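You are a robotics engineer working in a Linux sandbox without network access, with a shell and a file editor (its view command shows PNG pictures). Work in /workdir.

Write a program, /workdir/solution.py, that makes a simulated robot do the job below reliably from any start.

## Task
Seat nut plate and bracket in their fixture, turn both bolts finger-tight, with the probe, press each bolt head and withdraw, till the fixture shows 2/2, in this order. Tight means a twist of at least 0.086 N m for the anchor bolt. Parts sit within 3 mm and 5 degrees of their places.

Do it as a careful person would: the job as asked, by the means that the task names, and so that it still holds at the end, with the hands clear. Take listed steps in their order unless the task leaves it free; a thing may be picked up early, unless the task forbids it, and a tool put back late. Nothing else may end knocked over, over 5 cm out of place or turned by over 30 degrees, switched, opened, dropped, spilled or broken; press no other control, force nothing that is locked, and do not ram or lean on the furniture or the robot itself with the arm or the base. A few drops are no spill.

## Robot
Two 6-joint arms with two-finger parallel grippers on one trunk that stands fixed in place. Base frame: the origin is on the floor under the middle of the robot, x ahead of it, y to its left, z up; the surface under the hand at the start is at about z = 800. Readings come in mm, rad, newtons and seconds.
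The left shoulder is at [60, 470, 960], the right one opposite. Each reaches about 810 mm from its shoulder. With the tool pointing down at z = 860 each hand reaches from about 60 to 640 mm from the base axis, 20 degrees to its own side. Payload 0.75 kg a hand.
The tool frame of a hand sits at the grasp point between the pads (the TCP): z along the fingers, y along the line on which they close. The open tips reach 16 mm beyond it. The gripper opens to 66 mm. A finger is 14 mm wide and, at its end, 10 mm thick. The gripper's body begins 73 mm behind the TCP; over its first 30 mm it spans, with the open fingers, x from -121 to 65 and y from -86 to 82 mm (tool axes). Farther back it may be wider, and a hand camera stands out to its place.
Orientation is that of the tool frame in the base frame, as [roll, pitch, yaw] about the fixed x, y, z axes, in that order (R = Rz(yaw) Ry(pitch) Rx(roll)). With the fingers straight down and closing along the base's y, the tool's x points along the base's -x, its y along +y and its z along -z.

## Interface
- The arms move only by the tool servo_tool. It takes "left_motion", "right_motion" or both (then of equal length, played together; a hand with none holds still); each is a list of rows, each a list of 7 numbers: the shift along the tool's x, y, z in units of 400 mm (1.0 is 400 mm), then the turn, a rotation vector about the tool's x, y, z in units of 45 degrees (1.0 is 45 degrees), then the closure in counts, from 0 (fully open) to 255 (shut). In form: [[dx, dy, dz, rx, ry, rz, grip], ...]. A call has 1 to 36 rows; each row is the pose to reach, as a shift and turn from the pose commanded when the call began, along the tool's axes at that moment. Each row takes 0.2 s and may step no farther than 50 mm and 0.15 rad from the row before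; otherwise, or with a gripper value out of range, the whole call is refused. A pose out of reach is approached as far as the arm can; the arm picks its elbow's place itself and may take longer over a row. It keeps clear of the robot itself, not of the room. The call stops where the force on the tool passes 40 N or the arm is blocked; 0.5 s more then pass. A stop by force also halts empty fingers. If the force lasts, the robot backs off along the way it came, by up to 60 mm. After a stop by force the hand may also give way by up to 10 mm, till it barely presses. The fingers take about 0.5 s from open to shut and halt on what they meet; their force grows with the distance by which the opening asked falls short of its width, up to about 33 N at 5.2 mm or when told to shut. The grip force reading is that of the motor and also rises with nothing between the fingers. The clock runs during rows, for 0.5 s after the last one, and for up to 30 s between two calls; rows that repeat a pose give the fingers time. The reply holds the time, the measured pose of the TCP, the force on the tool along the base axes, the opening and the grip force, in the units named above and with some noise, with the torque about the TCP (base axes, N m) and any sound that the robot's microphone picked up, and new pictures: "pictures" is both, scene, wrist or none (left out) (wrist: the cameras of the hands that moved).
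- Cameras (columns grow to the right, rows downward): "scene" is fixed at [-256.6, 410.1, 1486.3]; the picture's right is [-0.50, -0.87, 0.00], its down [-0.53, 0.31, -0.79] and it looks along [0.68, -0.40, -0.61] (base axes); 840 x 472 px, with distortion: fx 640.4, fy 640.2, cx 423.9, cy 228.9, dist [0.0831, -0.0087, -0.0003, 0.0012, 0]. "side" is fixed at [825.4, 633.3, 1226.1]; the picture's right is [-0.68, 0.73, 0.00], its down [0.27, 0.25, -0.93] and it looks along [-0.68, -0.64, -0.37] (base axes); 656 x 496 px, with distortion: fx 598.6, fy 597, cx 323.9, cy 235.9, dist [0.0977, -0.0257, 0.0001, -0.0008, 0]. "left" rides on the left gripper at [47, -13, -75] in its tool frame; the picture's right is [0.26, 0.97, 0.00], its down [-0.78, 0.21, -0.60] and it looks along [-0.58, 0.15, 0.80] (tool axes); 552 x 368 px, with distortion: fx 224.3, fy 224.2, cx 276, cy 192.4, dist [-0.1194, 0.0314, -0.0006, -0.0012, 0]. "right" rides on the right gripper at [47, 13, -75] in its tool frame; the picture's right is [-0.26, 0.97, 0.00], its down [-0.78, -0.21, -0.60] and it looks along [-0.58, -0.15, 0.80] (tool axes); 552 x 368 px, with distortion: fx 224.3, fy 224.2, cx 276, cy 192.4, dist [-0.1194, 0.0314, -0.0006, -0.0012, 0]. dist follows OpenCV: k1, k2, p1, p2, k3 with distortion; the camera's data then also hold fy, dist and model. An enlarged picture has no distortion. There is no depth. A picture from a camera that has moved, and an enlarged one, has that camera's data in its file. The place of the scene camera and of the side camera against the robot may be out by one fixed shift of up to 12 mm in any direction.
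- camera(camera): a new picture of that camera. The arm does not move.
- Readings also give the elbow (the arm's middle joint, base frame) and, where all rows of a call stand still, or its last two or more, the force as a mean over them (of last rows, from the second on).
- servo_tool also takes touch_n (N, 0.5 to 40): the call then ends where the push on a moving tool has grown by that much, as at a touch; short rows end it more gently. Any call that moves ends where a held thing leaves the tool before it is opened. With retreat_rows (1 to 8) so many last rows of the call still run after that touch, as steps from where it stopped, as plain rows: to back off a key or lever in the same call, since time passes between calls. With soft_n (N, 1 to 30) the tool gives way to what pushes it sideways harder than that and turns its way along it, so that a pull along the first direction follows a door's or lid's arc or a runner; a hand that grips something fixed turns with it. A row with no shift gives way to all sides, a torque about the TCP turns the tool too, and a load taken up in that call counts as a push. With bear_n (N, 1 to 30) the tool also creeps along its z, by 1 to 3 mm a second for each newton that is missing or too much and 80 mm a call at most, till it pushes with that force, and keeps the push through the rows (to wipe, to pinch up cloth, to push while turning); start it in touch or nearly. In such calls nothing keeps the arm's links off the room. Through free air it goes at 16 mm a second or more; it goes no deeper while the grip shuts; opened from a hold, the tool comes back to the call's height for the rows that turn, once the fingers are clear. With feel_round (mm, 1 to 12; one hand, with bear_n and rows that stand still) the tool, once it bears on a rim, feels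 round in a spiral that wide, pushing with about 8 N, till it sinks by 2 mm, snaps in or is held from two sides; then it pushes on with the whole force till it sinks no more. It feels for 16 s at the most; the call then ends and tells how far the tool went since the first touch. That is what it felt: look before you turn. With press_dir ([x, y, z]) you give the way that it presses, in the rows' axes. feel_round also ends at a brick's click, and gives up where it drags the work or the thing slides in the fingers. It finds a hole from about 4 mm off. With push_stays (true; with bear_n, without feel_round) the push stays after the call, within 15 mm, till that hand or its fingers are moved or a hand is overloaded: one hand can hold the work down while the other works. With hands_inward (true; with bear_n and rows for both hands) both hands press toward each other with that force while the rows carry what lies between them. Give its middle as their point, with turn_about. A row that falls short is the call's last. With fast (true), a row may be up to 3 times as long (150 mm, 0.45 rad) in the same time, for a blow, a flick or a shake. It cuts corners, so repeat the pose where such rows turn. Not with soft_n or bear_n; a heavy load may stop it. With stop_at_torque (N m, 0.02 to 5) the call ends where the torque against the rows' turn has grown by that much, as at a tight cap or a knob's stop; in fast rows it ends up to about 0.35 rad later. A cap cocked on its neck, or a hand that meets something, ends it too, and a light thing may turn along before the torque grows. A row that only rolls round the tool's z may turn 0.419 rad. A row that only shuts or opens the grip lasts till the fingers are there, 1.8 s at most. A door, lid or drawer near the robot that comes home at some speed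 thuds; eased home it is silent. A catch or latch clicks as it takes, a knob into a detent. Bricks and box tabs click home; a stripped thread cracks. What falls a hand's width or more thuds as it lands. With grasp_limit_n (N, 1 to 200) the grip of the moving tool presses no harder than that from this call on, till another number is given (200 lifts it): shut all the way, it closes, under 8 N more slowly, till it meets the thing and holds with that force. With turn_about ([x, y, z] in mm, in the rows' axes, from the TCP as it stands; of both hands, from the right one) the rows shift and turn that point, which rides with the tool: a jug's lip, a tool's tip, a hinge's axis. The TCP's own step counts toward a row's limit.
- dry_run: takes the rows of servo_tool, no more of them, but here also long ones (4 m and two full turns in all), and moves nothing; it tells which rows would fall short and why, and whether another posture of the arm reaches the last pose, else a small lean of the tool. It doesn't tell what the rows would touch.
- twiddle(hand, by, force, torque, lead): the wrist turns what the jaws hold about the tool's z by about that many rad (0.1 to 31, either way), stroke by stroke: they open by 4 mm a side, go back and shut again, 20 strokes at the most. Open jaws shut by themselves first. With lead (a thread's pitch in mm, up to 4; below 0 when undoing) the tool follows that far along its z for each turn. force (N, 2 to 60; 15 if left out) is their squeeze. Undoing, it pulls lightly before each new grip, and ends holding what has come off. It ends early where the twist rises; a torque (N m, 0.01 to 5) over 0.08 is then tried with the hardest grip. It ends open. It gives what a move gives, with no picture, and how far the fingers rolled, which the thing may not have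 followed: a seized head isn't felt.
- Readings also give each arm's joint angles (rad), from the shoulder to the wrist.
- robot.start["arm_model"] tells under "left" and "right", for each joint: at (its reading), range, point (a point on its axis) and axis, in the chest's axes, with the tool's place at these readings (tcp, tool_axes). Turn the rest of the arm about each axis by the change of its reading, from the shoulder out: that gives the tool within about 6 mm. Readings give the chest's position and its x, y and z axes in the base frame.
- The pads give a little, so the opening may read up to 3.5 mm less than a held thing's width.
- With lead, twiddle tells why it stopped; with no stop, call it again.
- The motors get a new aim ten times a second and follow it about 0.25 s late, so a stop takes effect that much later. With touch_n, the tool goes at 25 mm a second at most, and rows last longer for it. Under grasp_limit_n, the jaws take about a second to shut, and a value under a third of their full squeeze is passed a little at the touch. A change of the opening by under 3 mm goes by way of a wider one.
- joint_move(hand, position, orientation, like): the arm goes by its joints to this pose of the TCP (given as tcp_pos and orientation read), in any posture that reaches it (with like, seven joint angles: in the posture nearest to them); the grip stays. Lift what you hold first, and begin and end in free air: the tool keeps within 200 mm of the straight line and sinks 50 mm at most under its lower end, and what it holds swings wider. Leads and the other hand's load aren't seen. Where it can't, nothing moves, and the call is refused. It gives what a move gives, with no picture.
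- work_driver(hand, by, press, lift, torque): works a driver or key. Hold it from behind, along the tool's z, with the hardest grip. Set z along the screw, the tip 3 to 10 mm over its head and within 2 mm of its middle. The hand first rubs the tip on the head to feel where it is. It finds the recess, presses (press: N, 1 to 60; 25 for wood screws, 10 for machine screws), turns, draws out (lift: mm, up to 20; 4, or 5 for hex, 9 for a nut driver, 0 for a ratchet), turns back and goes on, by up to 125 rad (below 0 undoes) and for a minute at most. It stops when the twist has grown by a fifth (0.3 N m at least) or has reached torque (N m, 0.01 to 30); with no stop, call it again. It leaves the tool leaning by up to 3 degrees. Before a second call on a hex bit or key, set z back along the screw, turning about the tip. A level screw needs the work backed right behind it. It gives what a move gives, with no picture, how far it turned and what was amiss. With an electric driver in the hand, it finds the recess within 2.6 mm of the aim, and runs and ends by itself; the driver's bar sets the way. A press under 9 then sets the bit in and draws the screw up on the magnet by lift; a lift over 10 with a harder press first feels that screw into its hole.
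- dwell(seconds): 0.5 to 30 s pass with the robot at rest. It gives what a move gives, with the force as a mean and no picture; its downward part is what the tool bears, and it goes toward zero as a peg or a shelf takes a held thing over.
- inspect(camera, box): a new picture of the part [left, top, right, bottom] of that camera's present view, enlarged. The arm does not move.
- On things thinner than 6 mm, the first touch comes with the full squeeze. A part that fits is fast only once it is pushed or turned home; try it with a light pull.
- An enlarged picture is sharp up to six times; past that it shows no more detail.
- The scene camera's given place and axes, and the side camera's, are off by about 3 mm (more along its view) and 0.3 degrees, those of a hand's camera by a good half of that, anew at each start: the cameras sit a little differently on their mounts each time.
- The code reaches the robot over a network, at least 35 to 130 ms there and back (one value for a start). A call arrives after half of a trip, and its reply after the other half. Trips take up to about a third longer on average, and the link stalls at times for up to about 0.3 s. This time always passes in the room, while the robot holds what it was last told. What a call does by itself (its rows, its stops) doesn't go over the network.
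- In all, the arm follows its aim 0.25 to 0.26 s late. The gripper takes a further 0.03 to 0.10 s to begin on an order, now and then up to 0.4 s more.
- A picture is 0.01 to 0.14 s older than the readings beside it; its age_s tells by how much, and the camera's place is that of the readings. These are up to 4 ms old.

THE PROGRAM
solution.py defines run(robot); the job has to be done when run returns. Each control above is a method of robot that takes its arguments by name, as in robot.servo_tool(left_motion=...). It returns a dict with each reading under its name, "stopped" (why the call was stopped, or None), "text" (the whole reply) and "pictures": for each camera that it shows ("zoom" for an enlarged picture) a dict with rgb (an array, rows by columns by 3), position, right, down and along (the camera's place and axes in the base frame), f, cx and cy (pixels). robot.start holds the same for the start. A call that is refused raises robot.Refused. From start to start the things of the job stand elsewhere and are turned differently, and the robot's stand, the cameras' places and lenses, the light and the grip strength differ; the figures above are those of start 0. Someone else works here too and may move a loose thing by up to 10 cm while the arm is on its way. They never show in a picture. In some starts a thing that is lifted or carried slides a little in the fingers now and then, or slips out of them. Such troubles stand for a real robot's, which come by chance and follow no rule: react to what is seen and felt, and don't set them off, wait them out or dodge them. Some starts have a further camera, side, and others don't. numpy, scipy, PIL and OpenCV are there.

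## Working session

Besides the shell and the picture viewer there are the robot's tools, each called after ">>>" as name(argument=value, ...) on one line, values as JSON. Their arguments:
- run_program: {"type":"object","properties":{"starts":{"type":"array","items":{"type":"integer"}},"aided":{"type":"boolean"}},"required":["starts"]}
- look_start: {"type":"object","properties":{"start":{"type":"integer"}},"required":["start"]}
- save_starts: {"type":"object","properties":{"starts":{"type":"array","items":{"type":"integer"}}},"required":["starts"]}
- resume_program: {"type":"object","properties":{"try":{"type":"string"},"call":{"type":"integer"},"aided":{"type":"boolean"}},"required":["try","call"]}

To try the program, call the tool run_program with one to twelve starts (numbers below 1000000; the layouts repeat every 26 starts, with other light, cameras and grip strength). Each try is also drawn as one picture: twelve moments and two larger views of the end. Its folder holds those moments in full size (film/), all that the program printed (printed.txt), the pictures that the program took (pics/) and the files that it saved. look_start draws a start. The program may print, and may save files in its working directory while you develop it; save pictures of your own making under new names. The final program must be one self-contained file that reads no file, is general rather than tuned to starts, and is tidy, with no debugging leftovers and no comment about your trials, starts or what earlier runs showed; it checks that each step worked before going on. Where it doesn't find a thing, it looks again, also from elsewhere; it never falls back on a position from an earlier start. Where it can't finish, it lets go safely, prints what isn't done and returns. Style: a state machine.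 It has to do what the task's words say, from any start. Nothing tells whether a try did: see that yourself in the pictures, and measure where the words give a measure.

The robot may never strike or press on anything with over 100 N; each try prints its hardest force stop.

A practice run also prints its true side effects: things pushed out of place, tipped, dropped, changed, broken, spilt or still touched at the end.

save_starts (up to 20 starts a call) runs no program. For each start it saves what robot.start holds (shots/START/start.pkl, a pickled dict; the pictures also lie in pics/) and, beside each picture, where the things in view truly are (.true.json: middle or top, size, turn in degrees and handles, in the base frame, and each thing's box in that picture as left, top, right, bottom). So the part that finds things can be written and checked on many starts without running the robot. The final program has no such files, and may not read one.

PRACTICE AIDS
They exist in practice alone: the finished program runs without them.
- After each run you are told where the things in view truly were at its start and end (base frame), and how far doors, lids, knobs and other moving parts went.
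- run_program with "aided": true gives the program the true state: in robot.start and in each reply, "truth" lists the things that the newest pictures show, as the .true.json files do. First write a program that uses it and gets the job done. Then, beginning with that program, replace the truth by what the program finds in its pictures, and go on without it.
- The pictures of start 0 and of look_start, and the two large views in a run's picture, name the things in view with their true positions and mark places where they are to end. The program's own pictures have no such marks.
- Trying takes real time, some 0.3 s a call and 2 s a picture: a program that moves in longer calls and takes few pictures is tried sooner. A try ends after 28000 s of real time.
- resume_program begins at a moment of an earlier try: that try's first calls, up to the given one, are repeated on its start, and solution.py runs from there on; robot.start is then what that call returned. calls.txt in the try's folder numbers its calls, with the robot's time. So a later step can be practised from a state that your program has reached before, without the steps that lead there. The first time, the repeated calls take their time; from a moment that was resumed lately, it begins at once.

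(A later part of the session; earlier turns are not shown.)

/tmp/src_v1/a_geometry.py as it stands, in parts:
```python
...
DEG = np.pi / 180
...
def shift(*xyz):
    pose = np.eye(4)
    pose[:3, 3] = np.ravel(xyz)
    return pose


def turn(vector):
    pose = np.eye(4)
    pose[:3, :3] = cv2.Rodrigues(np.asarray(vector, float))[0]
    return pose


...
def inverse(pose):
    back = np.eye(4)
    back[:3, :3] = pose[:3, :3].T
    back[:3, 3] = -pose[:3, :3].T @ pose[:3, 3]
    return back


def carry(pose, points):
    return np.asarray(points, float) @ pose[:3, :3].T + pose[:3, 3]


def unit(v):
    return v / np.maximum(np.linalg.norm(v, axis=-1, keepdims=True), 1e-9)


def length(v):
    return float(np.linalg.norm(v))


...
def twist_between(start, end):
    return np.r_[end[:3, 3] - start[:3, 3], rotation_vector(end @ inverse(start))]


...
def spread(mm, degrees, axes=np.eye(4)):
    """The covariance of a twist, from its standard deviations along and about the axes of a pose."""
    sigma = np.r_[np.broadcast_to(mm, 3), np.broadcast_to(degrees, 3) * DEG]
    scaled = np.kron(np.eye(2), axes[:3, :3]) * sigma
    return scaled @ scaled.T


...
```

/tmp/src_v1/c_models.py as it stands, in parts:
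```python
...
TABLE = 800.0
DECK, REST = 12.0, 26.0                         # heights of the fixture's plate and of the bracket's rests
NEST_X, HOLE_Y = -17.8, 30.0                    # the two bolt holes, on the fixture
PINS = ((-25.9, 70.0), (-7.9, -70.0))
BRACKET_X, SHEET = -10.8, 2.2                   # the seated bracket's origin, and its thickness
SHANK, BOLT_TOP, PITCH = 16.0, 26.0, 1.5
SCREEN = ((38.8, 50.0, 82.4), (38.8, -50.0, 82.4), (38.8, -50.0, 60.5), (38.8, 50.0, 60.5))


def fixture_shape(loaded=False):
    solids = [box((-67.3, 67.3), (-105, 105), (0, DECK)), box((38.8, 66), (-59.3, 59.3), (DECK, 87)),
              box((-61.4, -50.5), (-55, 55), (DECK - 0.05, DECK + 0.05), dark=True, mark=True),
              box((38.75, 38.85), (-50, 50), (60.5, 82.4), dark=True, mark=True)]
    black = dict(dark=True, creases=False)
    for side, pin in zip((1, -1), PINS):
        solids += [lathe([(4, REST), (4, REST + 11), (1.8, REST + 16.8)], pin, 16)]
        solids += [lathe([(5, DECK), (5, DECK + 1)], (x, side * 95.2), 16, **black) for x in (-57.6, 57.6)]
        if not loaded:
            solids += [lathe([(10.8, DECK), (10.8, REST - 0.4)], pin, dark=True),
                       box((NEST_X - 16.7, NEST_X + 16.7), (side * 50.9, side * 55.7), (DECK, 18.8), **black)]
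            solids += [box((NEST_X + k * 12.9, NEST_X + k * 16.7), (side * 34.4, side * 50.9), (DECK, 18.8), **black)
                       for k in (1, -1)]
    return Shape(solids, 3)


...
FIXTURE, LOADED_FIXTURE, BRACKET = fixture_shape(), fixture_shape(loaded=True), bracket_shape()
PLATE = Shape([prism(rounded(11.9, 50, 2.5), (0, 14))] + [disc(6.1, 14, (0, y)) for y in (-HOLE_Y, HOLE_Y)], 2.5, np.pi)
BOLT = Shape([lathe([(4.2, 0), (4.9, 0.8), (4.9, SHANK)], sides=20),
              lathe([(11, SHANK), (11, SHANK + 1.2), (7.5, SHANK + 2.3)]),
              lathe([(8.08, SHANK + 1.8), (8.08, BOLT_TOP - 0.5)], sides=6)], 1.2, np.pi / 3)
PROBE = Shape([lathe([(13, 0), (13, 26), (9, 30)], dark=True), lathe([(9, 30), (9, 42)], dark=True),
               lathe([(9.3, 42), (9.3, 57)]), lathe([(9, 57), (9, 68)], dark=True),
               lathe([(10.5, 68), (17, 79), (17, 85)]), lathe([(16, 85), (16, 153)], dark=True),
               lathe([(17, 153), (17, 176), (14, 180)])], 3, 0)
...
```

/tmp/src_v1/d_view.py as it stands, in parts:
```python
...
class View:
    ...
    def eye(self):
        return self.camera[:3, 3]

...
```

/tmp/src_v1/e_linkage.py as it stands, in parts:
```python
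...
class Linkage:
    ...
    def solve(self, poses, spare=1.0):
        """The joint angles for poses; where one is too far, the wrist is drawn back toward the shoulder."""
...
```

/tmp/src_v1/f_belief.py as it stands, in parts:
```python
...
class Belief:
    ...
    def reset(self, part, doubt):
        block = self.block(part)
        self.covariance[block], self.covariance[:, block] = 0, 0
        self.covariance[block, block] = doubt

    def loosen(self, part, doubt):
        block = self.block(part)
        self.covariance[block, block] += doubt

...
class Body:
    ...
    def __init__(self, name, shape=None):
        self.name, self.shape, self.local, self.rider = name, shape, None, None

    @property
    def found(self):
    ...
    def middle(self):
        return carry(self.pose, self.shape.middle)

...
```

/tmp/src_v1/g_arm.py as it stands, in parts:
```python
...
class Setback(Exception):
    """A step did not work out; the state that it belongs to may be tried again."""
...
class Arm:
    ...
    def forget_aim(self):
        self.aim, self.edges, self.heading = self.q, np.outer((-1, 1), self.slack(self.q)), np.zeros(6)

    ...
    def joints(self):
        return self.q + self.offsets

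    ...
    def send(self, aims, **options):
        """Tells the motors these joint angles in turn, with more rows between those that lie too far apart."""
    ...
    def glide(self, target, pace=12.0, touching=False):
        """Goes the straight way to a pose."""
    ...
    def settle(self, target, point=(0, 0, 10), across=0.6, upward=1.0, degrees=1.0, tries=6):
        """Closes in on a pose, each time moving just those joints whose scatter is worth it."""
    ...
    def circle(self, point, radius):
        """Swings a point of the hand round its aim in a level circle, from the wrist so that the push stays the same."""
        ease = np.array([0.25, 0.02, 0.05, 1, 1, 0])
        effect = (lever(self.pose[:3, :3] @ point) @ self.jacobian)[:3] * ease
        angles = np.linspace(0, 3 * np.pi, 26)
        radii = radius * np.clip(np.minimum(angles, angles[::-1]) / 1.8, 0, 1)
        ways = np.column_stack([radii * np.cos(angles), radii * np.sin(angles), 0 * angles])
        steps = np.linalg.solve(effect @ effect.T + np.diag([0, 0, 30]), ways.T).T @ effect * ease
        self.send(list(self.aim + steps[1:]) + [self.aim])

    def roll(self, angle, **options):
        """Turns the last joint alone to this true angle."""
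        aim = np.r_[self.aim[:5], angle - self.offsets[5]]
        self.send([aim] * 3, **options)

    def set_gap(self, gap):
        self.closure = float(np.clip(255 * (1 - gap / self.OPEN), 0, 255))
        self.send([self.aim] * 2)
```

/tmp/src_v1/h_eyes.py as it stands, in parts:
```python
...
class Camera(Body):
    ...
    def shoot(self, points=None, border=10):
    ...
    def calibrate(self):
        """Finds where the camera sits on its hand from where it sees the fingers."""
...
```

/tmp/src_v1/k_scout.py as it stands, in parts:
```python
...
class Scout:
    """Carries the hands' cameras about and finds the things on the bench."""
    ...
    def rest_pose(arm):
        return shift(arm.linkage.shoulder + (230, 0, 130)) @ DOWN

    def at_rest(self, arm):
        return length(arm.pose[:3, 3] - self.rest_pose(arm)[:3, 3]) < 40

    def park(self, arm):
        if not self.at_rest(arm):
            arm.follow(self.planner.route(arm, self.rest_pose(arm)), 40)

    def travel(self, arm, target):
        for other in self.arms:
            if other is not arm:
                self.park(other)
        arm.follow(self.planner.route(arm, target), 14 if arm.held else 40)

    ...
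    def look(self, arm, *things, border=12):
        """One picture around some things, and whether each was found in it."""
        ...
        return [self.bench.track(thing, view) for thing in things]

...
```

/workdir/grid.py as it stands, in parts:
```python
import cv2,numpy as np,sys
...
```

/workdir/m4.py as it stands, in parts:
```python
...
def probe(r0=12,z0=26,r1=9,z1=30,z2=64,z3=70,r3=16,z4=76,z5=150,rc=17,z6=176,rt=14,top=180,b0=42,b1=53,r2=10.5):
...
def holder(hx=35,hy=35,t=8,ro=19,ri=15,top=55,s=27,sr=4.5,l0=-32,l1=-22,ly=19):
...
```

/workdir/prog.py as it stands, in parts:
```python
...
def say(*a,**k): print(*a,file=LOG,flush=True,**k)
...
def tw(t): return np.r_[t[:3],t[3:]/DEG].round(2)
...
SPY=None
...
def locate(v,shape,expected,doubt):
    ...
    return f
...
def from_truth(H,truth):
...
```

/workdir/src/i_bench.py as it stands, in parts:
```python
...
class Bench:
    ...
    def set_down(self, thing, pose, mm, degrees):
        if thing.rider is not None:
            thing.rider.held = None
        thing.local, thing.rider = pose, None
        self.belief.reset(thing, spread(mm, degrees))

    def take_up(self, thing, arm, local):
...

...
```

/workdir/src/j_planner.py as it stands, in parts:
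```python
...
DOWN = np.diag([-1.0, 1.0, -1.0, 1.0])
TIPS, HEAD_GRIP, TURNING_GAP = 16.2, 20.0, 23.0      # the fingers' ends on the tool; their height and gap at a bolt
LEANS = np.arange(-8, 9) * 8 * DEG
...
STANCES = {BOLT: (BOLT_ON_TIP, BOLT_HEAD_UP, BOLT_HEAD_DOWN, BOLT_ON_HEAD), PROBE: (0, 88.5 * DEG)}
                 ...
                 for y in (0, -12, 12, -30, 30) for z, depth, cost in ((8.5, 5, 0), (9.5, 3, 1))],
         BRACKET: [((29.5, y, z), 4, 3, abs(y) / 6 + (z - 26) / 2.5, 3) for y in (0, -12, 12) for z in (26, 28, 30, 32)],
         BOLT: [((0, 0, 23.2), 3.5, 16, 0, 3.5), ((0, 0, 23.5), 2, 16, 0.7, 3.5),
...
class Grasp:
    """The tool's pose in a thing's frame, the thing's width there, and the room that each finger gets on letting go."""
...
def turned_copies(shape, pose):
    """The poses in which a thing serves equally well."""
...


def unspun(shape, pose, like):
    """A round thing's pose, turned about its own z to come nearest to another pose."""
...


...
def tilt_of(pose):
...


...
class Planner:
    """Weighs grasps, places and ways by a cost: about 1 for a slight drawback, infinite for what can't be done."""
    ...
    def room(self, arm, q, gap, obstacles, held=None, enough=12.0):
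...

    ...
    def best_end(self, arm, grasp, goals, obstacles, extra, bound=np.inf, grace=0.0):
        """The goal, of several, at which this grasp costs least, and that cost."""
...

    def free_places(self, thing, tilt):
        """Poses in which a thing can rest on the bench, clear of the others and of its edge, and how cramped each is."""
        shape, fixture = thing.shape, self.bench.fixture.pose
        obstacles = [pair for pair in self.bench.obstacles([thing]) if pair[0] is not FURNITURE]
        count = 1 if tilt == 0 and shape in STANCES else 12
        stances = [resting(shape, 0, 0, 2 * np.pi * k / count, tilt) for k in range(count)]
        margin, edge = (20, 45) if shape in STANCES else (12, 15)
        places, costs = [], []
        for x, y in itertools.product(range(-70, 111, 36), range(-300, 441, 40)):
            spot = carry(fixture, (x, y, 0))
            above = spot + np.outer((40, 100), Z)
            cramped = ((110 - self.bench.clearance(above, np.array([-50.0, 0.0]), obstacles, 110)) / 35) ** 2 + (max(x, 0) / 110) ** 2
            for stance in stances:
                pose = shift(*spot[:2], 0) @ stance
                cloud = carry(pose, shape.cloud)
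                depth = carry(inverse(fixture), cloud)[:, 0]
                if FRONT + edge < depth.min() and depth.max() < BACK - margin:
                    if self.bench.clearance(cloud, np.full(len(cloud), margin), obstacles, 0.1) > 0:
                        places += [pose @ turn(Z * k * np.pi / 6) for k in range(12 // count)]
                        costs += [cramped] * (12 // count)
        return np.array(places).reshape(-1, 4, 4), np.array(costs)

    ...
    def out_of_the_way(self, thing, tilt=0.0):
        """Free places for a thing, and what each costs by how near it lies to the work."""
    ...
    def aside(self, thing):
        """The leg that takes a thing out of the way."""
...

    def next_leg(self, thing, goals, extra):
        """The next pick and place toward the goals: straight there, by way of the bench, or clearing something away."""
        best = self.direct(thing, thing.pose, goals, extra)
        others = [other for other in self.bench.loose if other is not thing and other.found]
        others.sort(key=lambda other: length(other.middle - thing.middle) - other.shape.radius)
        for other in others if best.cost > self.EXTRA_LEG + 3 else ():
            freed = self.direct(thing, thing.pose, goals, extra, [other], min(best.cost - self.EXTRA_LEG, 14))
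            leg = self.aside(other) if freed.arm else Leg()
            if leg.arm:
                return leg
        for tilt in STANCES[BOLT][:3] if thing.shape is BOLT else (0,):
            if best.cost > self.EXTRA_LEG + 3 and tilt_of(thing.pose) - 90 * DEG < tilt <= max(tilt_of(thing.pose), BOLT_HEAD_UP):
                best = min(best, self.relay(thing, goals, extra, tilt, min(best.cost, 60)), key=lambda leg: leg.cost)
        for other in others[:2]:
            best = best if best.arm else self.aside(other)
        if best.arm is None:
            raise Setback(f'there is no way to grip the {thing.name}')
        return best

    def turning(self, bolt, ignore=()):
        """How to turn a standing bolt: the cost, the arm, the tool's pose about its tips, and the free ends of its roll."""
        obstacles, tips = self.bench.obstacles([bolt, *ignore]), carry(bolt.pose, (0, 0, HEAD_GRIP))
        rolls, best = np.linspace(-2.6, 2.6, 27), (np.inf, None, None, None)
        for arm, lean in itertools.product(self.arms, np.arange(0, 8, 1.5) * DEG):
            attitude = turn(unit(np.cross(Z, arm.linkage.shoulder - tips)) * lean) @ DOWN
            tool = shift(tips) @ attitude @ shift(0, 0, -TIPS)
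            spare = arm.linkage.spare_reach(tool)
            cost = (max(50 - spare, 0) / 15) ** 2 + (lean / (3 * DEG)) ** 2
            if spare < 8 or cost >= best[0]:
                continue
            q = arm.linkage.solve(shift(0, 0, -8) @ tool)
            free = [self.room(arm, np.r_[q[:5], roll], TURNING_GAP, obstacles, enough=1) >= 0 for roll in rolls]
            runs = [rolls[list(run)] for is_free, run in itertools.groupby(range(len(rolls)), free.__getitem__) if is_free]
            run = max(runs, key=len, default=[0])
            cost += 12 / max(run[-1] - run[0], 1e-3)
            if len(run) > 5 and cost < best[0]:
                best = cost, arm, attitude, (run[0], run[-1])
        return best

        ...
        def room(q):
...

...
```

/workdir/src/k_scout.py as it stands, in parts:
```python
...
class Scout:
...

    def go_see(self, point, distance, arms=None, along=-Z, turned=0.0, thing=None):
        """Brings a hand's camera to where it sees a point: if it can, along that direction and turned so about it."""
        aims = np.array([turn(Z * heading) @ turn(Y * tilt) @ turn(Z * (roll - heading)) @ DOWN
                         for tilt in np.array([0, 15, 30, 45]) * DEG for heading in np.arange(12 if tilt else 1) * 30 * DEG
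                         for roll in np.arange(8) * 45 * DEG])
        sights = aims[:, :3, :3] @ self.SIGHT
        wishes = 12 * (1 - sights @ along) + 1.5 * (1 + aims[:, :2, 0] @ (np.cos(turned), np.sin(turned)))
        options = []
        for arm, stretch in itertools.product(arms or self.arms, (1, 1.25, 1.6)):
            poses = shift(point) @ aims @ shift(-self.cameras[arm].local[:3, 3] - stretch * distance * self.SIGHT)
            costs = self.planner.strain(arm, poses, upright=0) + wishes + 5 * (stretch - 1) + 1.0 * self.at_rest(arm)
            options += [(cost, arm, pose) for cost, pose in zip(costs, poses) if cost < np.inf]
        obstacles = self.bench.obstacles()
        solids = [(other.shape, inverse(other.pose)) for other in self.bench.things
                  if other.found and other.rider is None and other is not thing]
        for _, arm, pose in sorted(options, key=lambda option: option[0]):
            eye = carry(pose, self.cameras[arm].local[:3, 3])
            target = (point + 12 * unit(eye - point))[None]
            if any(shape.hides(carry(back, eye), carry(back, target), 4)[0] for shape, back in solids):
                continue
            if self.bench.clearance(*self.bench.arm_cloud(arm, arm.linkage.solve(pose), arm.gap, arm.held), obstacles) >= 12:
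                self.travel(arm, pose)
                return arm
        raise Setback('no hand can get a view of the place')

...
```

```bash
cd /workdir; python - <<'E'
p='src/j_planner.py'; s=open(p).read()
s=s.replace('''        for other in others[:2]:
            best = best if best.arm else self.aside(other)
        if best.arm is None:
            raise Setback(f'there is no way to grip the {thing.name}')
        return best
''','''        for other in sorted(others, key=lambda other: other.shape is not PROBE):
            spots = [thing.middle] + [goals[0][:3, 3]] * (other.shape is PROBE)
            if best.arm is None and min(length((other.middle - spot)[:2]) for spot in spots) < 100 + other.shape.radius:
                best = self.aside(other)
        if best.arm is None:
            raise Setback(f'there is no way to grip the {thing.name}')
        return best
''')
s=s.replace("abs(y) / 6 + (z - 26) / 2.5, 3)","abs(y) / 6 + (z - 26) / 1.5, 3)")
s=s.replace("q = arm.linkage.solve(shift(0, 0, -8) @ tool)","q = arm.linkage.solve(shift(0, 0, TABLE + BOLT_HOME - bolt.pose[2, 3]) @ tool)")
s=s.replace("obstacles, enough=1) >= 0 for roll","obstacles, enough=1) > -2 for roll")
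s=s.replace("16.2, 20.0, 23.0 ","16.2, 20.5, 23.0 ")
s=s.replace('''    def free_places(''','''    def end_for(self, thing, goals, extra=0.0):
        """The best of the goals for a thing as it now sits in the hand, or None."""
        grasp = Grasp(inverse(thing.local), thing.rider.gap, 0, 3)
        return self.best_end(thing.rider, grasp, goals, self.bench.obstacles(), extra, grace=1.3)[1]

    def free_places(''')
open(p,'w').write(s)
p='src/c_models.py'; s=open(p).read()
s=s.replace("SHANK, BOLT_TOP, PITCH = 16.0, 26.0, 1.5\n","SHANK, BOLT_TOP, PITCH = 16.0, 26.0, 1.5\nBOLT_STARTED, BOLT_HOME = 24.0, 14.0            # height of a bolt's tip as it stands in its nut, and when it is tight\n")
open(p,'w').write(s)

p='src/g_arm.py'; s=open(p).read()
s=s.replace('''        steps = np.linalg.solve(effect @ effect.T + np.diag([0, 0, 30]), ways.T).T @ effect * ease
''','''        steps = np.linalg.solve(effect @ effect.T + np.diag([0, 0, 30]), ways.T).T @ effect * ease
        steps[:, 5] = radii / 200 * np.sin(2.5 * angles)
''')
s=s.replace('''"""Swings a point of the hand round its aim in a level circle, from the wrist so that the push stays the same."""''','''"""Swings a point of the hand round its aim, with a little roll; from the wrist, so that the push stays the same."""''')
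s=s.replace('''    def roll(self, angle, **options):
        """Turns the last joint alone to this true angle."""
        aim = np.r_[self.aim[:5], angle - self.offsets[5]]
        self.send([aim] * 3, **options)
''','''    def roll(self, angle, step=0.39, **options):
        """Turns the last joint alone to this true angle."""
        aim = np.r_[self.aim[:5], angle - self.offsets[5]]
        self.send(list(np.linspace(self.aim, aim, int(abs(aim[5] - self.aim[5]) / step) + 2)[1:]) + [aim] * 2, **options)
''')
open(p,'w').write(s)

p='src/f_belief.py'; s=open(p).read()
s=s.replace('''        self.name, self.shape, self.local, self.rider = name, shape, None, None
''','''        self.name, self.shape, self.local, self.rider = name, shape, None, None
        self.examined, self.last_seen = False, None
''')
open(p,'w').write(s)
p='src/i_bench.py'; s=open(p).read()
s=s.replace('''        thing.local, thing.rider = pose, None
        self.belief.reset(thing, spread(mm, degrees))
''','''        thing.local, thing.rider, thing.examined = pose, None, False
        self.belief.reset(thing, spread(mm, degrees))

    def lose(self, thing):
        self.set_down(thing, thing.pose, 1, 1)
        thing.last_seen, thing.local = thing.middle, None
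''')
open(p,'w').write(s)
E
cat > src/l_hands.py <<'E'


# ---------------------------------------------------------------- picking up and putting down

class Hands(Scout):
    """Picks things up, carries them, works them into their places and lets them go."""

    def confirm(self, arm, thing, *marks):
        """Makes sure that a thing is where it is believed to be, or close by."""
        if not self.look(arm, *marks, thing)[-1]:
            self.belief.loosen(thing, spread(4, 8) if thing.rider else spread((5, 5, 0.5), (1, 1, 6)))
            if not self.look(arm, thing, border=25)[0]:
                if thing.rider is None:
                    self.bench.lose(thing)
                raise Setback(f'the {thing.name} is not where it was')

    def check_hold(self, thing, *marks):
        arm = thing.rider
        if arm.gap < 1:
            raise Setback(f'the {thing.name} has left the hand')
        self.belief.loosen(thing, spread((1.2, 0.2, 1.2), (1, 3, 1)))
        self.confirm(arm, thing, *marks)

    def pick(self, leg):
        arm, thing, planned = leg.arm, leg.thing, leg.thing.pose

        def tool(back):
            return unspun(thing.shape, thing.pose, planned) @ leg.grasp.hold @ shift(0, 0, -back)
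        arm.set_gap(leg.opening)
        self.travel(arm, tool(60))
        self.belief.loosen(thing, spread((2, 2, 0), (0, 0, 2)))
        self.confirm(arm, thing)
        arm.glide(tool(28))
        self.confirm(arm, thing)
        arm.settle(tool(20), across=1.0, upward=2.5, degrees=1.5)
        arm.glide(tool(1), pace=5)
        arm.settle(tool(0), across=0.8, upward=0.8)
        self.confirm(arm, thing)
        arm.settle(tool(0), across=0.6, upward=0.8, degrees=1.2)
        local = inverse(arm.pose) @ thing.pose
        arm.set_gap(0)
        if not max(leg.grasp.width - 4, 1) < arm.gap < leg.grasp.width + 1.5:
            arm.set_gap(leg.opening)
            self.bench.set_down(thing, thing.pose, 3, 5)
            raise Setback(f'the fingers missed the {thing.name}')
        self.bench.take_up(thing, arm, local)
        self.rise(arm, 18)
        self.check_hold(thing)

    def lower_in(self, thing, goal, entry, press, marks=()):
        """Brings a held thing down to a goal, through a rim `entry` above it; it is swung round wherever it catches."""
        arm = thing.rider
        planned = goal() @ inverse(thing.local)

        def tool(up):
            return shift(0, 0, up) @ unspun(thing.shape, goal(), planned @ thing.local) @ inverse(thing.local)

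        def height():
            return carry(thing.pose, thing.shape.middle)[2] - carry(goal(), thing.shape.middle)[2]

        def sink():
            before = np.inf
            while before - 1.5 > height() > 0.5 - press:
                before = height()
                arm.glide(tool(max(before - 4.5, -press)), pace=1.5, touching=True)
        self.travel(arm, tool(entry + 22))
        self.check_hold(thing, *marks)
        arm.glide(tool(entry + 10), pace=6)
        self.check_hold(thing, *marks)
        point = thing.local[:3, 3]
        arm.glide(tool(entry + 4), pace=2)
        arm.settle(tool(entry + 3), point, across=0.5 if entry else 1.5, upward=1.8, degrees=(0.9, 0.9, 0.5))
        sink()
        for radius in (3, 4.5, 6, 7.5) if entry else ():
            if height() < 1.5 and (radius > 3 or thing.shape in STANCES):
                break
            arm.circle(point, radius)
            sink()
        self.check_hold(thing, *marks)
        if height() > (2.5 if entry else 5):
            raise Setback(f'the {thing.name} does not go down')

    def release(self, thing, drop=0.0):
        arm, pose = thing.rider, shift(0, 0, -drop) @ thing.pose
        arm.set_gap(arm.gap + (10 if thing.shape is not BRACKET else 6.5))
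        self.bench.set_down(thing, pose, 2, 3)
        arm.glide(arm.pose @ shift(0, 0, -45), pace=6)
        self.rise(arm)

    def put_down(self, thing, place=None):
        """Leaves a held thing on the bench: at this place, or else at any free one."""
        goal = None if place is None else self.planner.end_for(thing, turned_copies(thing.shape, place))
        for tilt in STANCES.get(thing.shape, (0,)):
            if goal is None:
                places, costs = self.planner.out_of_the_way(thing, tilt)
                spun = [unspun(thing.shape, place, thing.pose) for place in places] if tilt else places
                goal = self.planner.end_for(thing, np.array(spun), costs) if len(places) else None
        if goal is None:
            raise Setback(f'there is no place for the {thing.name}')
        self.lower_in(thing, lambda: goal, 0, 2.0)
        self.release(thing)

    def move(self, leg):
        self.pick(leg)
        if leg.interim:
            self.put_down(leg.thing, leg.goal)
            self.locate(leg.thing)

    def fetch(self, thing, base, places, extra=0.0):
        """Gets a thing into a hand, gripped so that it can go to one of some places on a base; gives that place."""
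        for _ in range(8):
            if thing.rider is not None:
                goal = self.planner.end_for(thing, base.pose @ places, extra)
                if goal is not None:
                    return inverse(base.pose) @ goal
            for arm in self.arms:
                if arm.held is not None:
                    self.put_down(arm.held)
            for other in self.bench.loose:
                self.locate(other)
            self.move(self.planner.next_leg(thing, base.pose @ places, extra))
        raise Setback(f'the {thing.name} could not be gripped as it has to be')

    def recover(self):
        """After a setback: notes what has left a hand, and takes the hands clear of the work."""
        for arm in self.arms:
            arm.set_gap(0 if arm.held else max(arm.gap + 4, 10))
            if arm.held and arm.gap < 1:
                self.bench.lose(arm.held)
            arm.forget_aim()
            if not self.at_rest(arm):
                arm.glide(shift(0, 0, 20) @ arm.pose if arm.held else arm.pose @ shift(0, 0, -25), pace=5, touching=True)
                arm.forget_aim()
                self.rise(arm)
E
cat > src/m_job.py <<'E'


# ---------------------------------------------------------------- the job

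class Job(Hands):
    """The state machine. Each state is a method that does and checks one step, and gives the next state."""
    TRIES = 7
    TIGHT = 0.2         # N m

    def __init__(self, robot):
        super().__init__(robot)
        self.holes, self.bolt, self.tight_bolts = [HOLE_Y, -HOLE_Y], None, []

    def seat_plate(self):
        bench = self.bench
        plate, fixture = bench.plate, bench.fixture
        places = turned_copies(PLATE, shift(NEST_X, 0, DECK))
        while not self.sits_at(plate, places):
            place = self.fetch(plate, fixture, places)
            self.lower_in(plate, lambda: fixture.pose @ place, 6.8, 2.5, [fixture])
            self.release(plate)
        bench.loose.remove(plate)
        return self.seat_bracket

    def sits_at(self, thing, places):
        if thing.rider is not None:
            return False
        self.locate(thing)
        corners = carry(inverse(self.bench.fixture.pose) @ thing.pose, thing.shape.corners)
        misses = [np.linalg.norm(corners - carry(place, thing.shape.corners), axis=1).max() for place in places]
        say('SITS', thing.name, min(misses))
        return min(misses) < 3

    def seat_bracket(self):
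        bench = self.bench
        bracket, fixture, seat = bench.bracket, bench.fixture, shift(BRACKET_X, 0, REST)
        drops = np.arange(7, 13.1, 1.0)
        while not self.sits_at(bracket, [seat]):
            place = self.fetch(bracket, fixture, np.array([shift(0, 0, drop) @ seat for drop in drops]), ((drops - 7) / 5) ** 2)
            drop = place[2, 3] - REST
            self.lower_in(bracket, lambda: fixture.pose @ place, PIN_HEIGHT - drop, 0, [fixture])
            self.release(bracket, drop)
        bench.loose.remove(bracket)
        fixture.shape = LOADED_FIXTURE
        return self.start_bolt

    def start_bolt(self):
        bench = self.bench
        fixture, y = bench.fixture, self.holes[0]
        bolt = self.bolt = max([b for b in bench.bolts if b in bench.loose], key=lambda b: (b.rider is not None, b.found and b.middle[1] * y))
        places = turned_copies(BOLT, shift(NEST_X, y, BOLT_STARTED))
        while not self.sits_at(bolt, places):
            place = self.fetch(bolt, fixture, places)
            self.lower_in(bolt, lambda: fixture.pose @ place, REST + SHEET - BOLT_STARTED, 2.0, [fixture, bench.bracket])
            self.release(bolt)
        bench.loose.remove(bolt)
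        return self.tighten_bolt

    def tighten_bolt(self):
        bench, bolt = self.bench, self.bolt
        cost, arm, attitude, ends = self.planner.turning(bolt)
        if cost > self.planner.turning(bolt, [bench.probe])[0] + 3:
            self.move(self.planner.aside(bench.probe))
            return self.tighten_bolt
        say('TURNING', cost, arm.side, ends)
        axis = bolt.pose[:2, 3]

        def tool(up, roll):
            pose = shift(*bolt.pose[:2, 3], bolt.pose[2, 3] + HEAD_GRIP + up) @ attitude @ shift(0, 0, -TIPS)
            return pose @ turn(Z * (roll - arm.linkage.solve(pose)[5]))
        arm.set_gap(TURNING_GAP)
        self.travel(arm, tool(30, ends[0]))
        self.confirm(arm, bolt, bench.fixture, bench.bracket)
        arm.glide(tool(10, ends[0]), pace=5)
        arm.settle(tool(8, ends[0]), across=1.0, upward=2)
        arm.glide(tool(0.5, ends[0]), pace=3)
        stops = 0
        for stroke in range(45):
            arm.settle(tool(0, arm.joints[5]), across=0.9, upward=0.9, degrees=1.5)
            arm.set_gap(0)
            if not 12 < arm.gap < 17.5:
                raise Setback('the fingers missed the head')
            begin, near_home = arm.joints[5], bolt.pose[2, 3] < TABLE + BOLT_HOME + 2
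            try:
                arm.roll(ends[1], 0.2 if near_home else 0.39, stop_at_torque=self.TIGHT)
                stops = 0
            except Stopped as stop:
                stops += 1
                say('STOP', stop)
            turned = arm.joints[5] - begin
            arm.set_gap(TURNING_GAP)
            if stops:
                arm.forget_aim()
            bolt.local = shift(0, 0, -PITCH * turned / (2 * np.pi)) @ bolt.local @ turn(-Z * turned)
            say('stroke', stroke, turned, bolt.pose[:3, 3], TRUTH(bolt))
            if stops >= 2:
                break
            arm.roll(ends[0])
            if stroke % 3 == 0 or stops:
                self.belief.loosen(bolt, spread((0.3, 0.3, 0.7), (1, 1, 15)))
                self.confirm(arm, bolt, bench.fixture, bench.bracket)
        arm.glide(arm.pose @ shift(0, 0, -40), pace=6)
        self.rise(arm)
        self.tight_bolts.append(bolt)
        self.holes.pop(0)
        return self.start_bolt if self.holes else self.press_heads
E
python - <<'E'
p='/workdir/src/c_models.py'; s=open(p).read()
s=s.replace("PINS = ((-25.9, 70.0), (-7.9, -70.0))","PINS, PIN_HEIGHT = ((-25.9, 70.0), (-7.9, -70.0)), 16.8").replace("(1.8, REST + 16.8)","(1.8, REST + PIN_HEIGHT)")
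open(p,'w').write(s)
p='/workdir/src/k_scout.py'; s=open(p).read()
s=s.replace('''    def go_see(''','''    def rise(self, arm, height=0.0):
        """Lifts a hand straight up, at least this far, till it and what it holds are clear of everything."""
        obstacles, start = self.bench.obstacles(), arm.pose
        while height < 240 and self.planner.room(arm, arm.linkage.solve(shift(0, 0, height) @ start, spare=5),
                                                 arm.gap, obstacles, arm.held) < 6:
            height += 6
        if height:
            arm.glide(arm.linkage.tool(arm.linkage.solve(shift(0, 0, height) @ start, spare=5)), pace=5)

    def go_see(''')
open(p,'w').write(s)
E
cat > test7.py <<'E'
VERBOSE=False
from types import SimpleNamespace
TN={'bracket':'anchor bracket','nut plate':'nut plate','probe':'probe'}
def TRUTH(thing,fresh=False):
    if fresh: SPY.camera(camera='scene')
    xs=[x for x in SPY.truth if x['name']==TN.get(thing.name,'anchor bolt')]
    near=thing.middle if thing.found else thing.last_seen
    xs.sort(key=lambda x:length(np.array(x['centre'])-near))
    return {k:xs[0][k] for k in('centre','yaw','tilt')} if xs else None
def t_locate(H,thing):
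    if thing.examined or thing.rider: return
    near=thing.middle if thing.found else thing.last_seen
    a=H.go_see(near,220,thing=thing); H.cameras[a].shoot(); x=TRUTH(thing); say('LOCATE',thing.name,x,near)
    if not thing.found:
        if x['tilt']>3: raise RuntimeError('tilted')
        H.bench.set_down(thing,shift(*x['centre'][:2],x['centre'][2]-thing.shape.middle[2])@turn(Z*(x['yaw']+90)*DEG),(2,2,.5),(.2,.2,3))
        a=H.go_see(thing.middle,220,thing=thing)
    marks=[H.bench.fixture] if length(thing.middle-H.bench.fixture.middle)<130 else []
    r=H.look(a,*marks,thing)
    a=H.go_see(thing.middle,200,along=unit(np.array([.6,0,-.8])),thing=thing); r+=H.look(a,*marks,thing)
    say('   located',r,thing.middle,tilt_of(thing.pose)/DEG); thing.examined=True
Scout.locate=t_locate
def warm(H,arms=None):
    b=H.bench
    for a in arms or H.arms[::-1]:
        H.travel(a,shift(0,0,-110)@H.rest_pose(a)@shift(-90,0,0)); say('calib',H.cameras[a].calibrate(),H.cameras[a].local[:3,3])
        for k,al in enumerate(((0,0,-1),(.6,0,-.8))):
            H.go_see(b.fixture.pose[:3,3],280,[a],unit(np.array(al,float)),k*.8,b.fixture); H.look(a,b.fixture,border=30)
def screen(H,tag):
    c=H.fixed_cameras[0]; v=c.shoot(carry(H.bench.fixture.pose,[(38.8,50,82),(38.8,-50,60),(-20,50,30),(-20,-50,30)]),25)
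    cv2.imwrite('scr%03d_%s.jpg'%(SPY.n,tag),v.rgb[:,:,::-1])
def press_heads(H):
    b=H.bench; F=b.fixture; probe=b.probe; top=BOLT_HOME+BOLT_TOP
    screen(H,'before')
    H.fetch(probe,F,turned_copies(PROBE,shift(NEST_X,0,top+12)))
    arm=probe.rider
    for bolt in H.tight_bolts:
        rel=inverse(F.pose)@bolt.pose
        place=inverse(F.pose)@H.planner.end_for(probe,F.pose@turned_copies(PROBE,shift(*rel[:2,3],top)))
        def tool(up): return shift(0,0,up)@F.pose@place@inverse(probe.local)
        H.travel(arm,tool(25)); H.check_hold(probe,F,b.bracket,bolt)
        arm.glide(tool(6),pace=4); arm.settle(tool(4),probe.local[:3,3],across=1,upward=1.5)
        for d in (2,5,8,11):
            arm.glide(tool(-d),pace=1.5,touching=True); say('PRESS',d,tw(twist_between(F.pose@place,probe.pose)),arm.force); screen(H,'p%d'%d)
        arm.glide(tool(25),pace=4); screen(H,'up'); H.check_hold(probe,F)
    place=H.fetch(probe,b.holder,turned_copies(PROBE,shift(0,0,60)))
    H.lower_in(probe,lambda:b.holder.pose@shift(0,0,7.8-60)@place,50.5,2,[b.holder]); H.release(probe); screen(H,'end')
    for a in H.arms: H.park(a)
Job.press_heads=press_heads
def test(robot):
    H=Job(robot); b=H.bench; from_truth(H,robot.start['truth'])
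    for t in b.things: t.examined=True
    warm(H)
    state=H.seat_plate; n=0
    while state and n<10:
        say('STATE',state.__name__)
        try: state=state()
        except Setback as e: n+=1; say('SETBACK',e); H.recover()
_nl=Planner.next_leg
def nl(P,*a):
    t=time.time(); leg=_nl(P,*a); say('LEG',leg.thing.name,leg.arm.side,'cost %.1f'%leg.cost,'interim' if leg.interim else '','w',leg.grasp.width,'hold',tw(twist_between(np.eye(4),leg.grasp.hold)),'%.1fs'%(time.time()-t)); return leg
Planner.next_leg=nl
E
python mk.py abcdefghijklm prog.py test7.py; python -c "import solution"
```

```text
(no output)
```

>>> run_program(starts=[10,18,1], aided=true)

```text
start 10: the program ran to its end; ended at 649 s after 399 calls; force stops 0; side effects: none; picture: runs/030_start10/film.png
truly, at the start (base frame, mm): nut plate middle [332.0, 404.0, 807.0], turned 28.0 degrees; anchor bracket middle [448.0, 494.0, 819.0], turned -98.0 degrees; anchor bolt middle [462.0, 229.0, 813.0], turned 103.0 degrees; anchor bolt middle [366.0, 96.0, 813.0], turned -75.0 degrees; probe middle [307.0, -63.0, 890.0], turned -99.0 degrees; bracket fixture middle [358.0, 240.0, 844.0], turned -90.0 degrees; shop rag middle [373.0, -192.0, 801.0]; left nest clamp middle [605.0, 481.0, 882.0], turned to 0.0 degrees (shut 0.0, open 100.0); battery charger plug middle [740.0, -280.0, 940.0], turned -90.0 degrees; alignment pin middle [545.0, 550.0, 827.0], turned -70.0 degrees; battery charger middle [660.0, -240.0, 823.0], turned -90.0 degrees; seat pan middle [629.0, 240.0, 843.0], turned -90.0 degrees; bolt block middle [305.0, 50.0, 811.0], turned -90.0 degrees; alignment pin middle [545.0, 585.0, 827.0], turned -90.0 degrees; battery charger cord middle [710.0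, -275.0, 828.0]
truly, at the end (base frame, mm): nut plate middle [340.0, 240.0, 819.0], turned -91.0 degrees; anchor bracket middle [347.0, 240.0, 845.0], turned -90.0 degrees; anchor bolt middle [340.0, 270.0, 827.0], turned 62.0 degrees; anchor bolt middle [340.0, 210.0, 827.0], turned -56.0 degrees; probe middle [416.0, 49.0, 898.0], turned -79.0 degrees; bracket fixture middle [358.0, 240.0, 844.0], turned -90.0 degrees; left nest clamp middle [605.0, 481.0, 882.0], turned to 0.0 degrees (shut 0.0, open 100.0); alignment pin middle [545.0, 550.0, 827.0], turned -70.0 degrees; alignment pin middle [545.0, 585.0, 827.0], turned -90.0 degrees; shop rag middle [373.0, -192.0, 801.0]; flange bolt middle [545.0, 665.0, 826.0], turned -44.0 degrees; flange bolt middle [545.0, 710.0, 826.0], turned -67.0 degrees; flange bolt middle [580.0, 665.0, 826.0], turned 25.0 degrees
truly, parts that move: left nest clamp turns from 0 (shut) to 100 (open) degrees: 0 at the start, 0 to 0 on the way, 0 at the end; right nest clamp turns from 0 (shut) to 100 (open) degrees: 0 at the start, 0 to 0 on the way, 0 at the end; right bench drawer slides from 0 (shut) to 330 (open) mm: 0 at the start, 0 to 0 on the way, 0 at the end

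start 18: the program ran to its end; ended at 416 s after 240 calls; force stops 0; side effects: none; picture: runs/030_start18/film.png
truly, at the start (base frame, mm): nut plate middle [285.0, 228.0, 807.0], turned 83.0 degrees; anchor bracket middle [397.0, 335.0, 819.0], turned 59.0 degrees; anchor bolt middle [436.0, 141.0, 813.0], turned -126.0 degrees; anchor bolt middle [455.0, -228.0, 813.0], turned 171.0 degrees; probe middle [448.0, -56.0, 890.0], turned 138.0 degrees; bracket fixture middle [358.0, 40.0, 844.0], turned -90.0 degrees; bolt block middle [305.0, -150.0, 811.0], turned -90.0 degrees; left nest clamp middle [605.0, 281.0, 882.0], turned to 0.0 degrees (shut 0.0, open 100.0); alignment pin middle [545.0, 350.0, 827.0], turned -70.0 degrees; right nest clamp middle [605.0, -201.0, 882.0], turned to 0.0 degrees (shut 0.0, open 100.0); right bench drawer middle [390.0, 0.0, 677.0], slid to 0.0 (shut 0.0, open 330.0); alignment pin middle [545.0, 385.0, 827.0], turned -90.0 degrees; seat pan middle [629.0, 40.0, 843.0], turned -90.0 degrees; shop rag middle [373.0, -392.0, 801.0]; flange bolt middle [545.0, 465.0, 826.0], turned -44.0 degrees
truly, at the end (base frame, mm): nut plate middle [340.0, 41.0, 819.0], turned 89.0 degrees; anchor bracket middle [348.0, 40.0, 845.0], turned -90.0 degrees; anchor bolt middle [340.0, 71.0, 827.0], turned -122.0 degrees; anchor bolt middle [344.0, 14.0, 835.0], turned 176.0 degrees; probe middle [448.0, -56.0, 890.0], turned 138.0 degrees; bracket fixture middle [358.0, 40.0, 844.0], turned -90.0 degrees; bolt block middle [305.0, -150.0, 811.0], turned -90.0 degrees; shop rag middle [373.0, -392.0, 801.0]; seat pan middle [629.0, 40.0, 843.0], turned -90.0 degrees; left nest clamp middle [605.0, 281.0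, 882.0], turned to 0.0 degrees (shut 0.0, open 100.0); right nest clamp middle [605.0, -201.0, 882.0], turned to 0.0 degrees (shut 0.0, open 100.0); alignment pin middle [545.0, 350.0, 827.0], turned -70.0 degrees; alignment pin middle [545.0, 385.0, 827.0], turned -90.0 degrees
truly, parts that move: left nest clamp turns from 0 (shut) to 100 (open) degrees: 0 at the start, 0 to 0 on the way, 0 at the end; right nest clamp turns from 0 (shut) to 100 (open) degrees: 0 at the start, 0 to 0 on the way, 0 at the end; right bench drawer slides from 0 (shut) to 330 (open) mm: 0 at the start, 0 to 0 on the way, 0 at the end
EXC

start 1: the program ran to its end; ended at 424 s after 234 calls; force stops 0; side effects: none; picture: runs/030_start1/film.png
truly, at the start (base frame, mm): nut plate middle [347.0, 129.0, 807.0], turned -143.0 degrees; anchor bracket middle [413.0, 261.0, 819.0], turned 145.0 degrees; anchor bolt middle [514.0, -76.0, 813.0], turned 123.0 degrees; anchor bolt middle [297.0, 2.0, 813.0], turned 58.0 degrees; probe middle [488.0, -250.0, 890.0], turned -152.0 degrees; bracket fixture middle [408.0, -10.0, 844.0], turned -90.0 degrees; bolt block middle [355.0, -200.0, 811.0], turned -90.0 degrees; left nest clamp middle [655.0, 231.0, 882.0], turned to 0.0 degrees (shut 0.0, open 100.0); alignment pin middle [595.0, 300.0, 827.0], turned -70.0 degrees; shop rag middle [423.0, -442.0, 801.0]; right nest clamp middle [655.0, -251.0, 882.0], turned to 0.0 degrees (shut 0.0, open 100.0); alignment pin middle [595.0, 335.0, 827.0], turned -90.0 degrees; right bench drawer middle [440.0, -50.0, 677.0], slid to 0.0 (shut 0.0, open 330.0); seat pan middle [679.0, -10.0, 843.0], turned -90.0 degrees; flange bolt middle [595.0, 415.0, 826.0],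 turned -44.0 degrees
truly, at the end (base frame, mm): nut plate middle [391.0, -11.0, 819.0], turned 90.0 degrees; anchor bracket middle [397.0, -10.0, 845.0], turned -90.0 degrees; anchor bolt middle [397.0, -33.0, 837.0], turned 49.0 degrees; anchor bolt middle [391.0, 19.0, 827.0], turned 10.0 degrees; probe middle [488.0, -250.0, 890.0], turned -152.0 degrees; bracket fixture middle [408.0, -10.0, 844.0], turned -90.0 degrees; bolt block middle [355.0, -200.0, 811.0], turned -90.0 degrees; right bench drawer middle [440.0, -50.0, 677.0], slid to 0.0 (shut 0.0, open 330.0); right nest clamp middle [655.0, -251.0, 882.0], turned to 0.0 degrees (shut 0.0, open 100.0); seat pan middle [679.0, -10.0, 843.0], turned -90.0 degrees; shop rag middle [423.0, -442.0, 801.0]; left nest clamp middle [655.0, 231.0, 882.0], turned to 0.0 degrees (shut 0.0, open 100.0); flange bolt middle [595.0, 460.0, 826.0], turned -67.0 degrees; flange bolt middle [595.0, 415.0, 826.0], turned -44.0 degrees; alignment pin middle [595.0, 335.0, 827.0], turned -90.0 degrees; flange bolt middle [630.0, 415.0, 826.0], turned 25.0 degrees
truly, parts that move: left nest clamp turns from 0 (shut) to 100 (open) degrees: 0 at the start, 0 to 0 on the way, 0 at the end; right nest clamp turns from 0 (shut) to 100 (open) degrees: 0 at the start, 0 to 0 on the way, 0 at the end; right bench drawer slides from 0 (shut) to 330 (open) mm: 0 at the start, 0 to 0 on the way, 0 at the end; test bolt turns from 0 (shut) to 790 (open) degrees: 0 at the start, 0 to 0 on the way, 0 at the end
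EXC
```

```bash
cd /workdir; grep -E "STATE|SETBACK|PRESS|STOP|TEXT|LEG|SITS|Error" runs/030_start10/log.txt | cut -c1-220; ls runs/030_start10/scr*; python grid.py v/a.jpg 4 380 runs/030_start10/scr*
```

```text
STATE seat_plate
SITS nut plate 206.29849993938703
LEG nut plate left cost 0.1  w 23.8 hold [  0.     0.    19.7  127.28 127.28   0.  ] 0.2s
SITS nut plate 2.682365787671266
STATE seat_bracket
SITS bracket 281.73082944768475
LEG bracket left cost 3.6  w 3 hold [ 29.5    0.    38.2  127.28 127.28   0.  ] 2.3s
    69 servo_tool TEXT ['stopped in row 12 (left hand): the held thing left the tool; the commanded pose is now the measured one']
SETBACK the left arm stopped in row 12 (left hand): the held thing left the tool; the commanded pose is now the measured one
STATE seat_bracket
SITS bracket 288.7294830687515
LEG bracket left cost 3.4  w 3 hold [  29.5    -0.04   38.2  -127.2  -127.2    -0.18] 2.0s
SITS bracket 2.713075695865795
STATE start_bolt
SITS first bolt 128.52060895968165
LEG first bolt left cost 0.6  w 16 hold [ -1.77   0.    35.78 179.56  -0.    12.56] 0.4s
SITS first bolt 2.443799304699941
STATE tighten_bolt
    213 servo_tool TEXT ['stopped in row 12 (left hand): the torque grew by the amount asked; the commanded pose is now the measured one']
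STOP the left arm stopped in row 12 (left hand): the torque grew by the amount asked; the commanded pose is now the measured one
    220 servo_tool TEXT ['stopped in row 13 (left hand): the torque grew by the amount asked; the commanded pose is now the measured one']
STOP the left arm stopped in row 13 (left hand): the torque grew by the amount asked; the commanded pose is now the measured one
STATE start_bolt
SITS second bolt 118.06076012687095
LEG second bolt left cost 0.1  w 16 hold [  0.     0.    35.9   90.   155.88   0.  ] 0.3s
SITS second bolt 2.3219375953448815
STATE tighten_bolt
    315 servo_tool TEXT ['stopped in row 11 (left hand): the torque grew by the amount asked; the commanded pose is now the measured one']
STOP the left arm stopped in row 11 (left hand): the torque grew by the amount asked; the commanded pose is now the measured one
    323 servo_tool TEXT ['stopped in row 3 (left hand): the torque grew by the amount asked; the commanded pose is now the measured one']
STOP the left arm stopped in row 3 (left hand): the torque grew by the amount asked; the commanded pose is now the measured one
STATE press_heads
LEG probe left cost 3.0  w 32 hold [ -1.41   2.43 119.8   82.87 143.54 -11.65] 0.3s
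PRESS 2 [ 0.63  0.03 -2.12 -0.18  0.03 -0.15] [0.2 0.7 4.2]
PRESS 5 [ 0.86  0.6  -5.09  0.1  -0.13  0.35] [-0.3  0.8  3. ]
PRESS 8 [ 0.82  0.28 -5.76 -0.18  0.08  0.33] [-1.   0.8  8.1]
PRESS 11 [ 2.29 -0.71 -5.98 -0.38 -0.19  0.32] [-0.4  0.9 13.3]
PRESS 2 [-0.25 -0.07 -2.02  0.11  0.2  -0.15] [ 0.1 -0.2  3.3]
PRESS 5 [ 0.34 -0.73 -4.91 -0.03  0.06 -0.14] [ 0.6 -0.4  3.5]
PRESS 8 [ 0.99 -1.05 -5.26 -0.09 -0.06 -0.14] [ 0.4 -1.  10.8]
PRESS 11 [ 3.65 -3.47 -5.5  -0.59 -0.61 -0.13] [ 4.5 -3.5 16.5]
runs/030_start10/scr326_before.jpg
runs/030_start10/scr352_p2.jpg
runs/030_start10/scr354_p5.jpg
runs/030_start10/scr356_p8.jpg
runs/030_start10/scr358_p11.jpg
runs/030_start10/scr360_up.jpg
runs/030_start10/scr367_p2.jpg
runs/030_start10/scr369_p5.jpg
runs/030_start10/scr371_p8.jpg
runs/030_start10/scr373_p11.jpg
runs/030_start10/scr375_up.jpg
runs/030_start10/scr398_end.jpg
```

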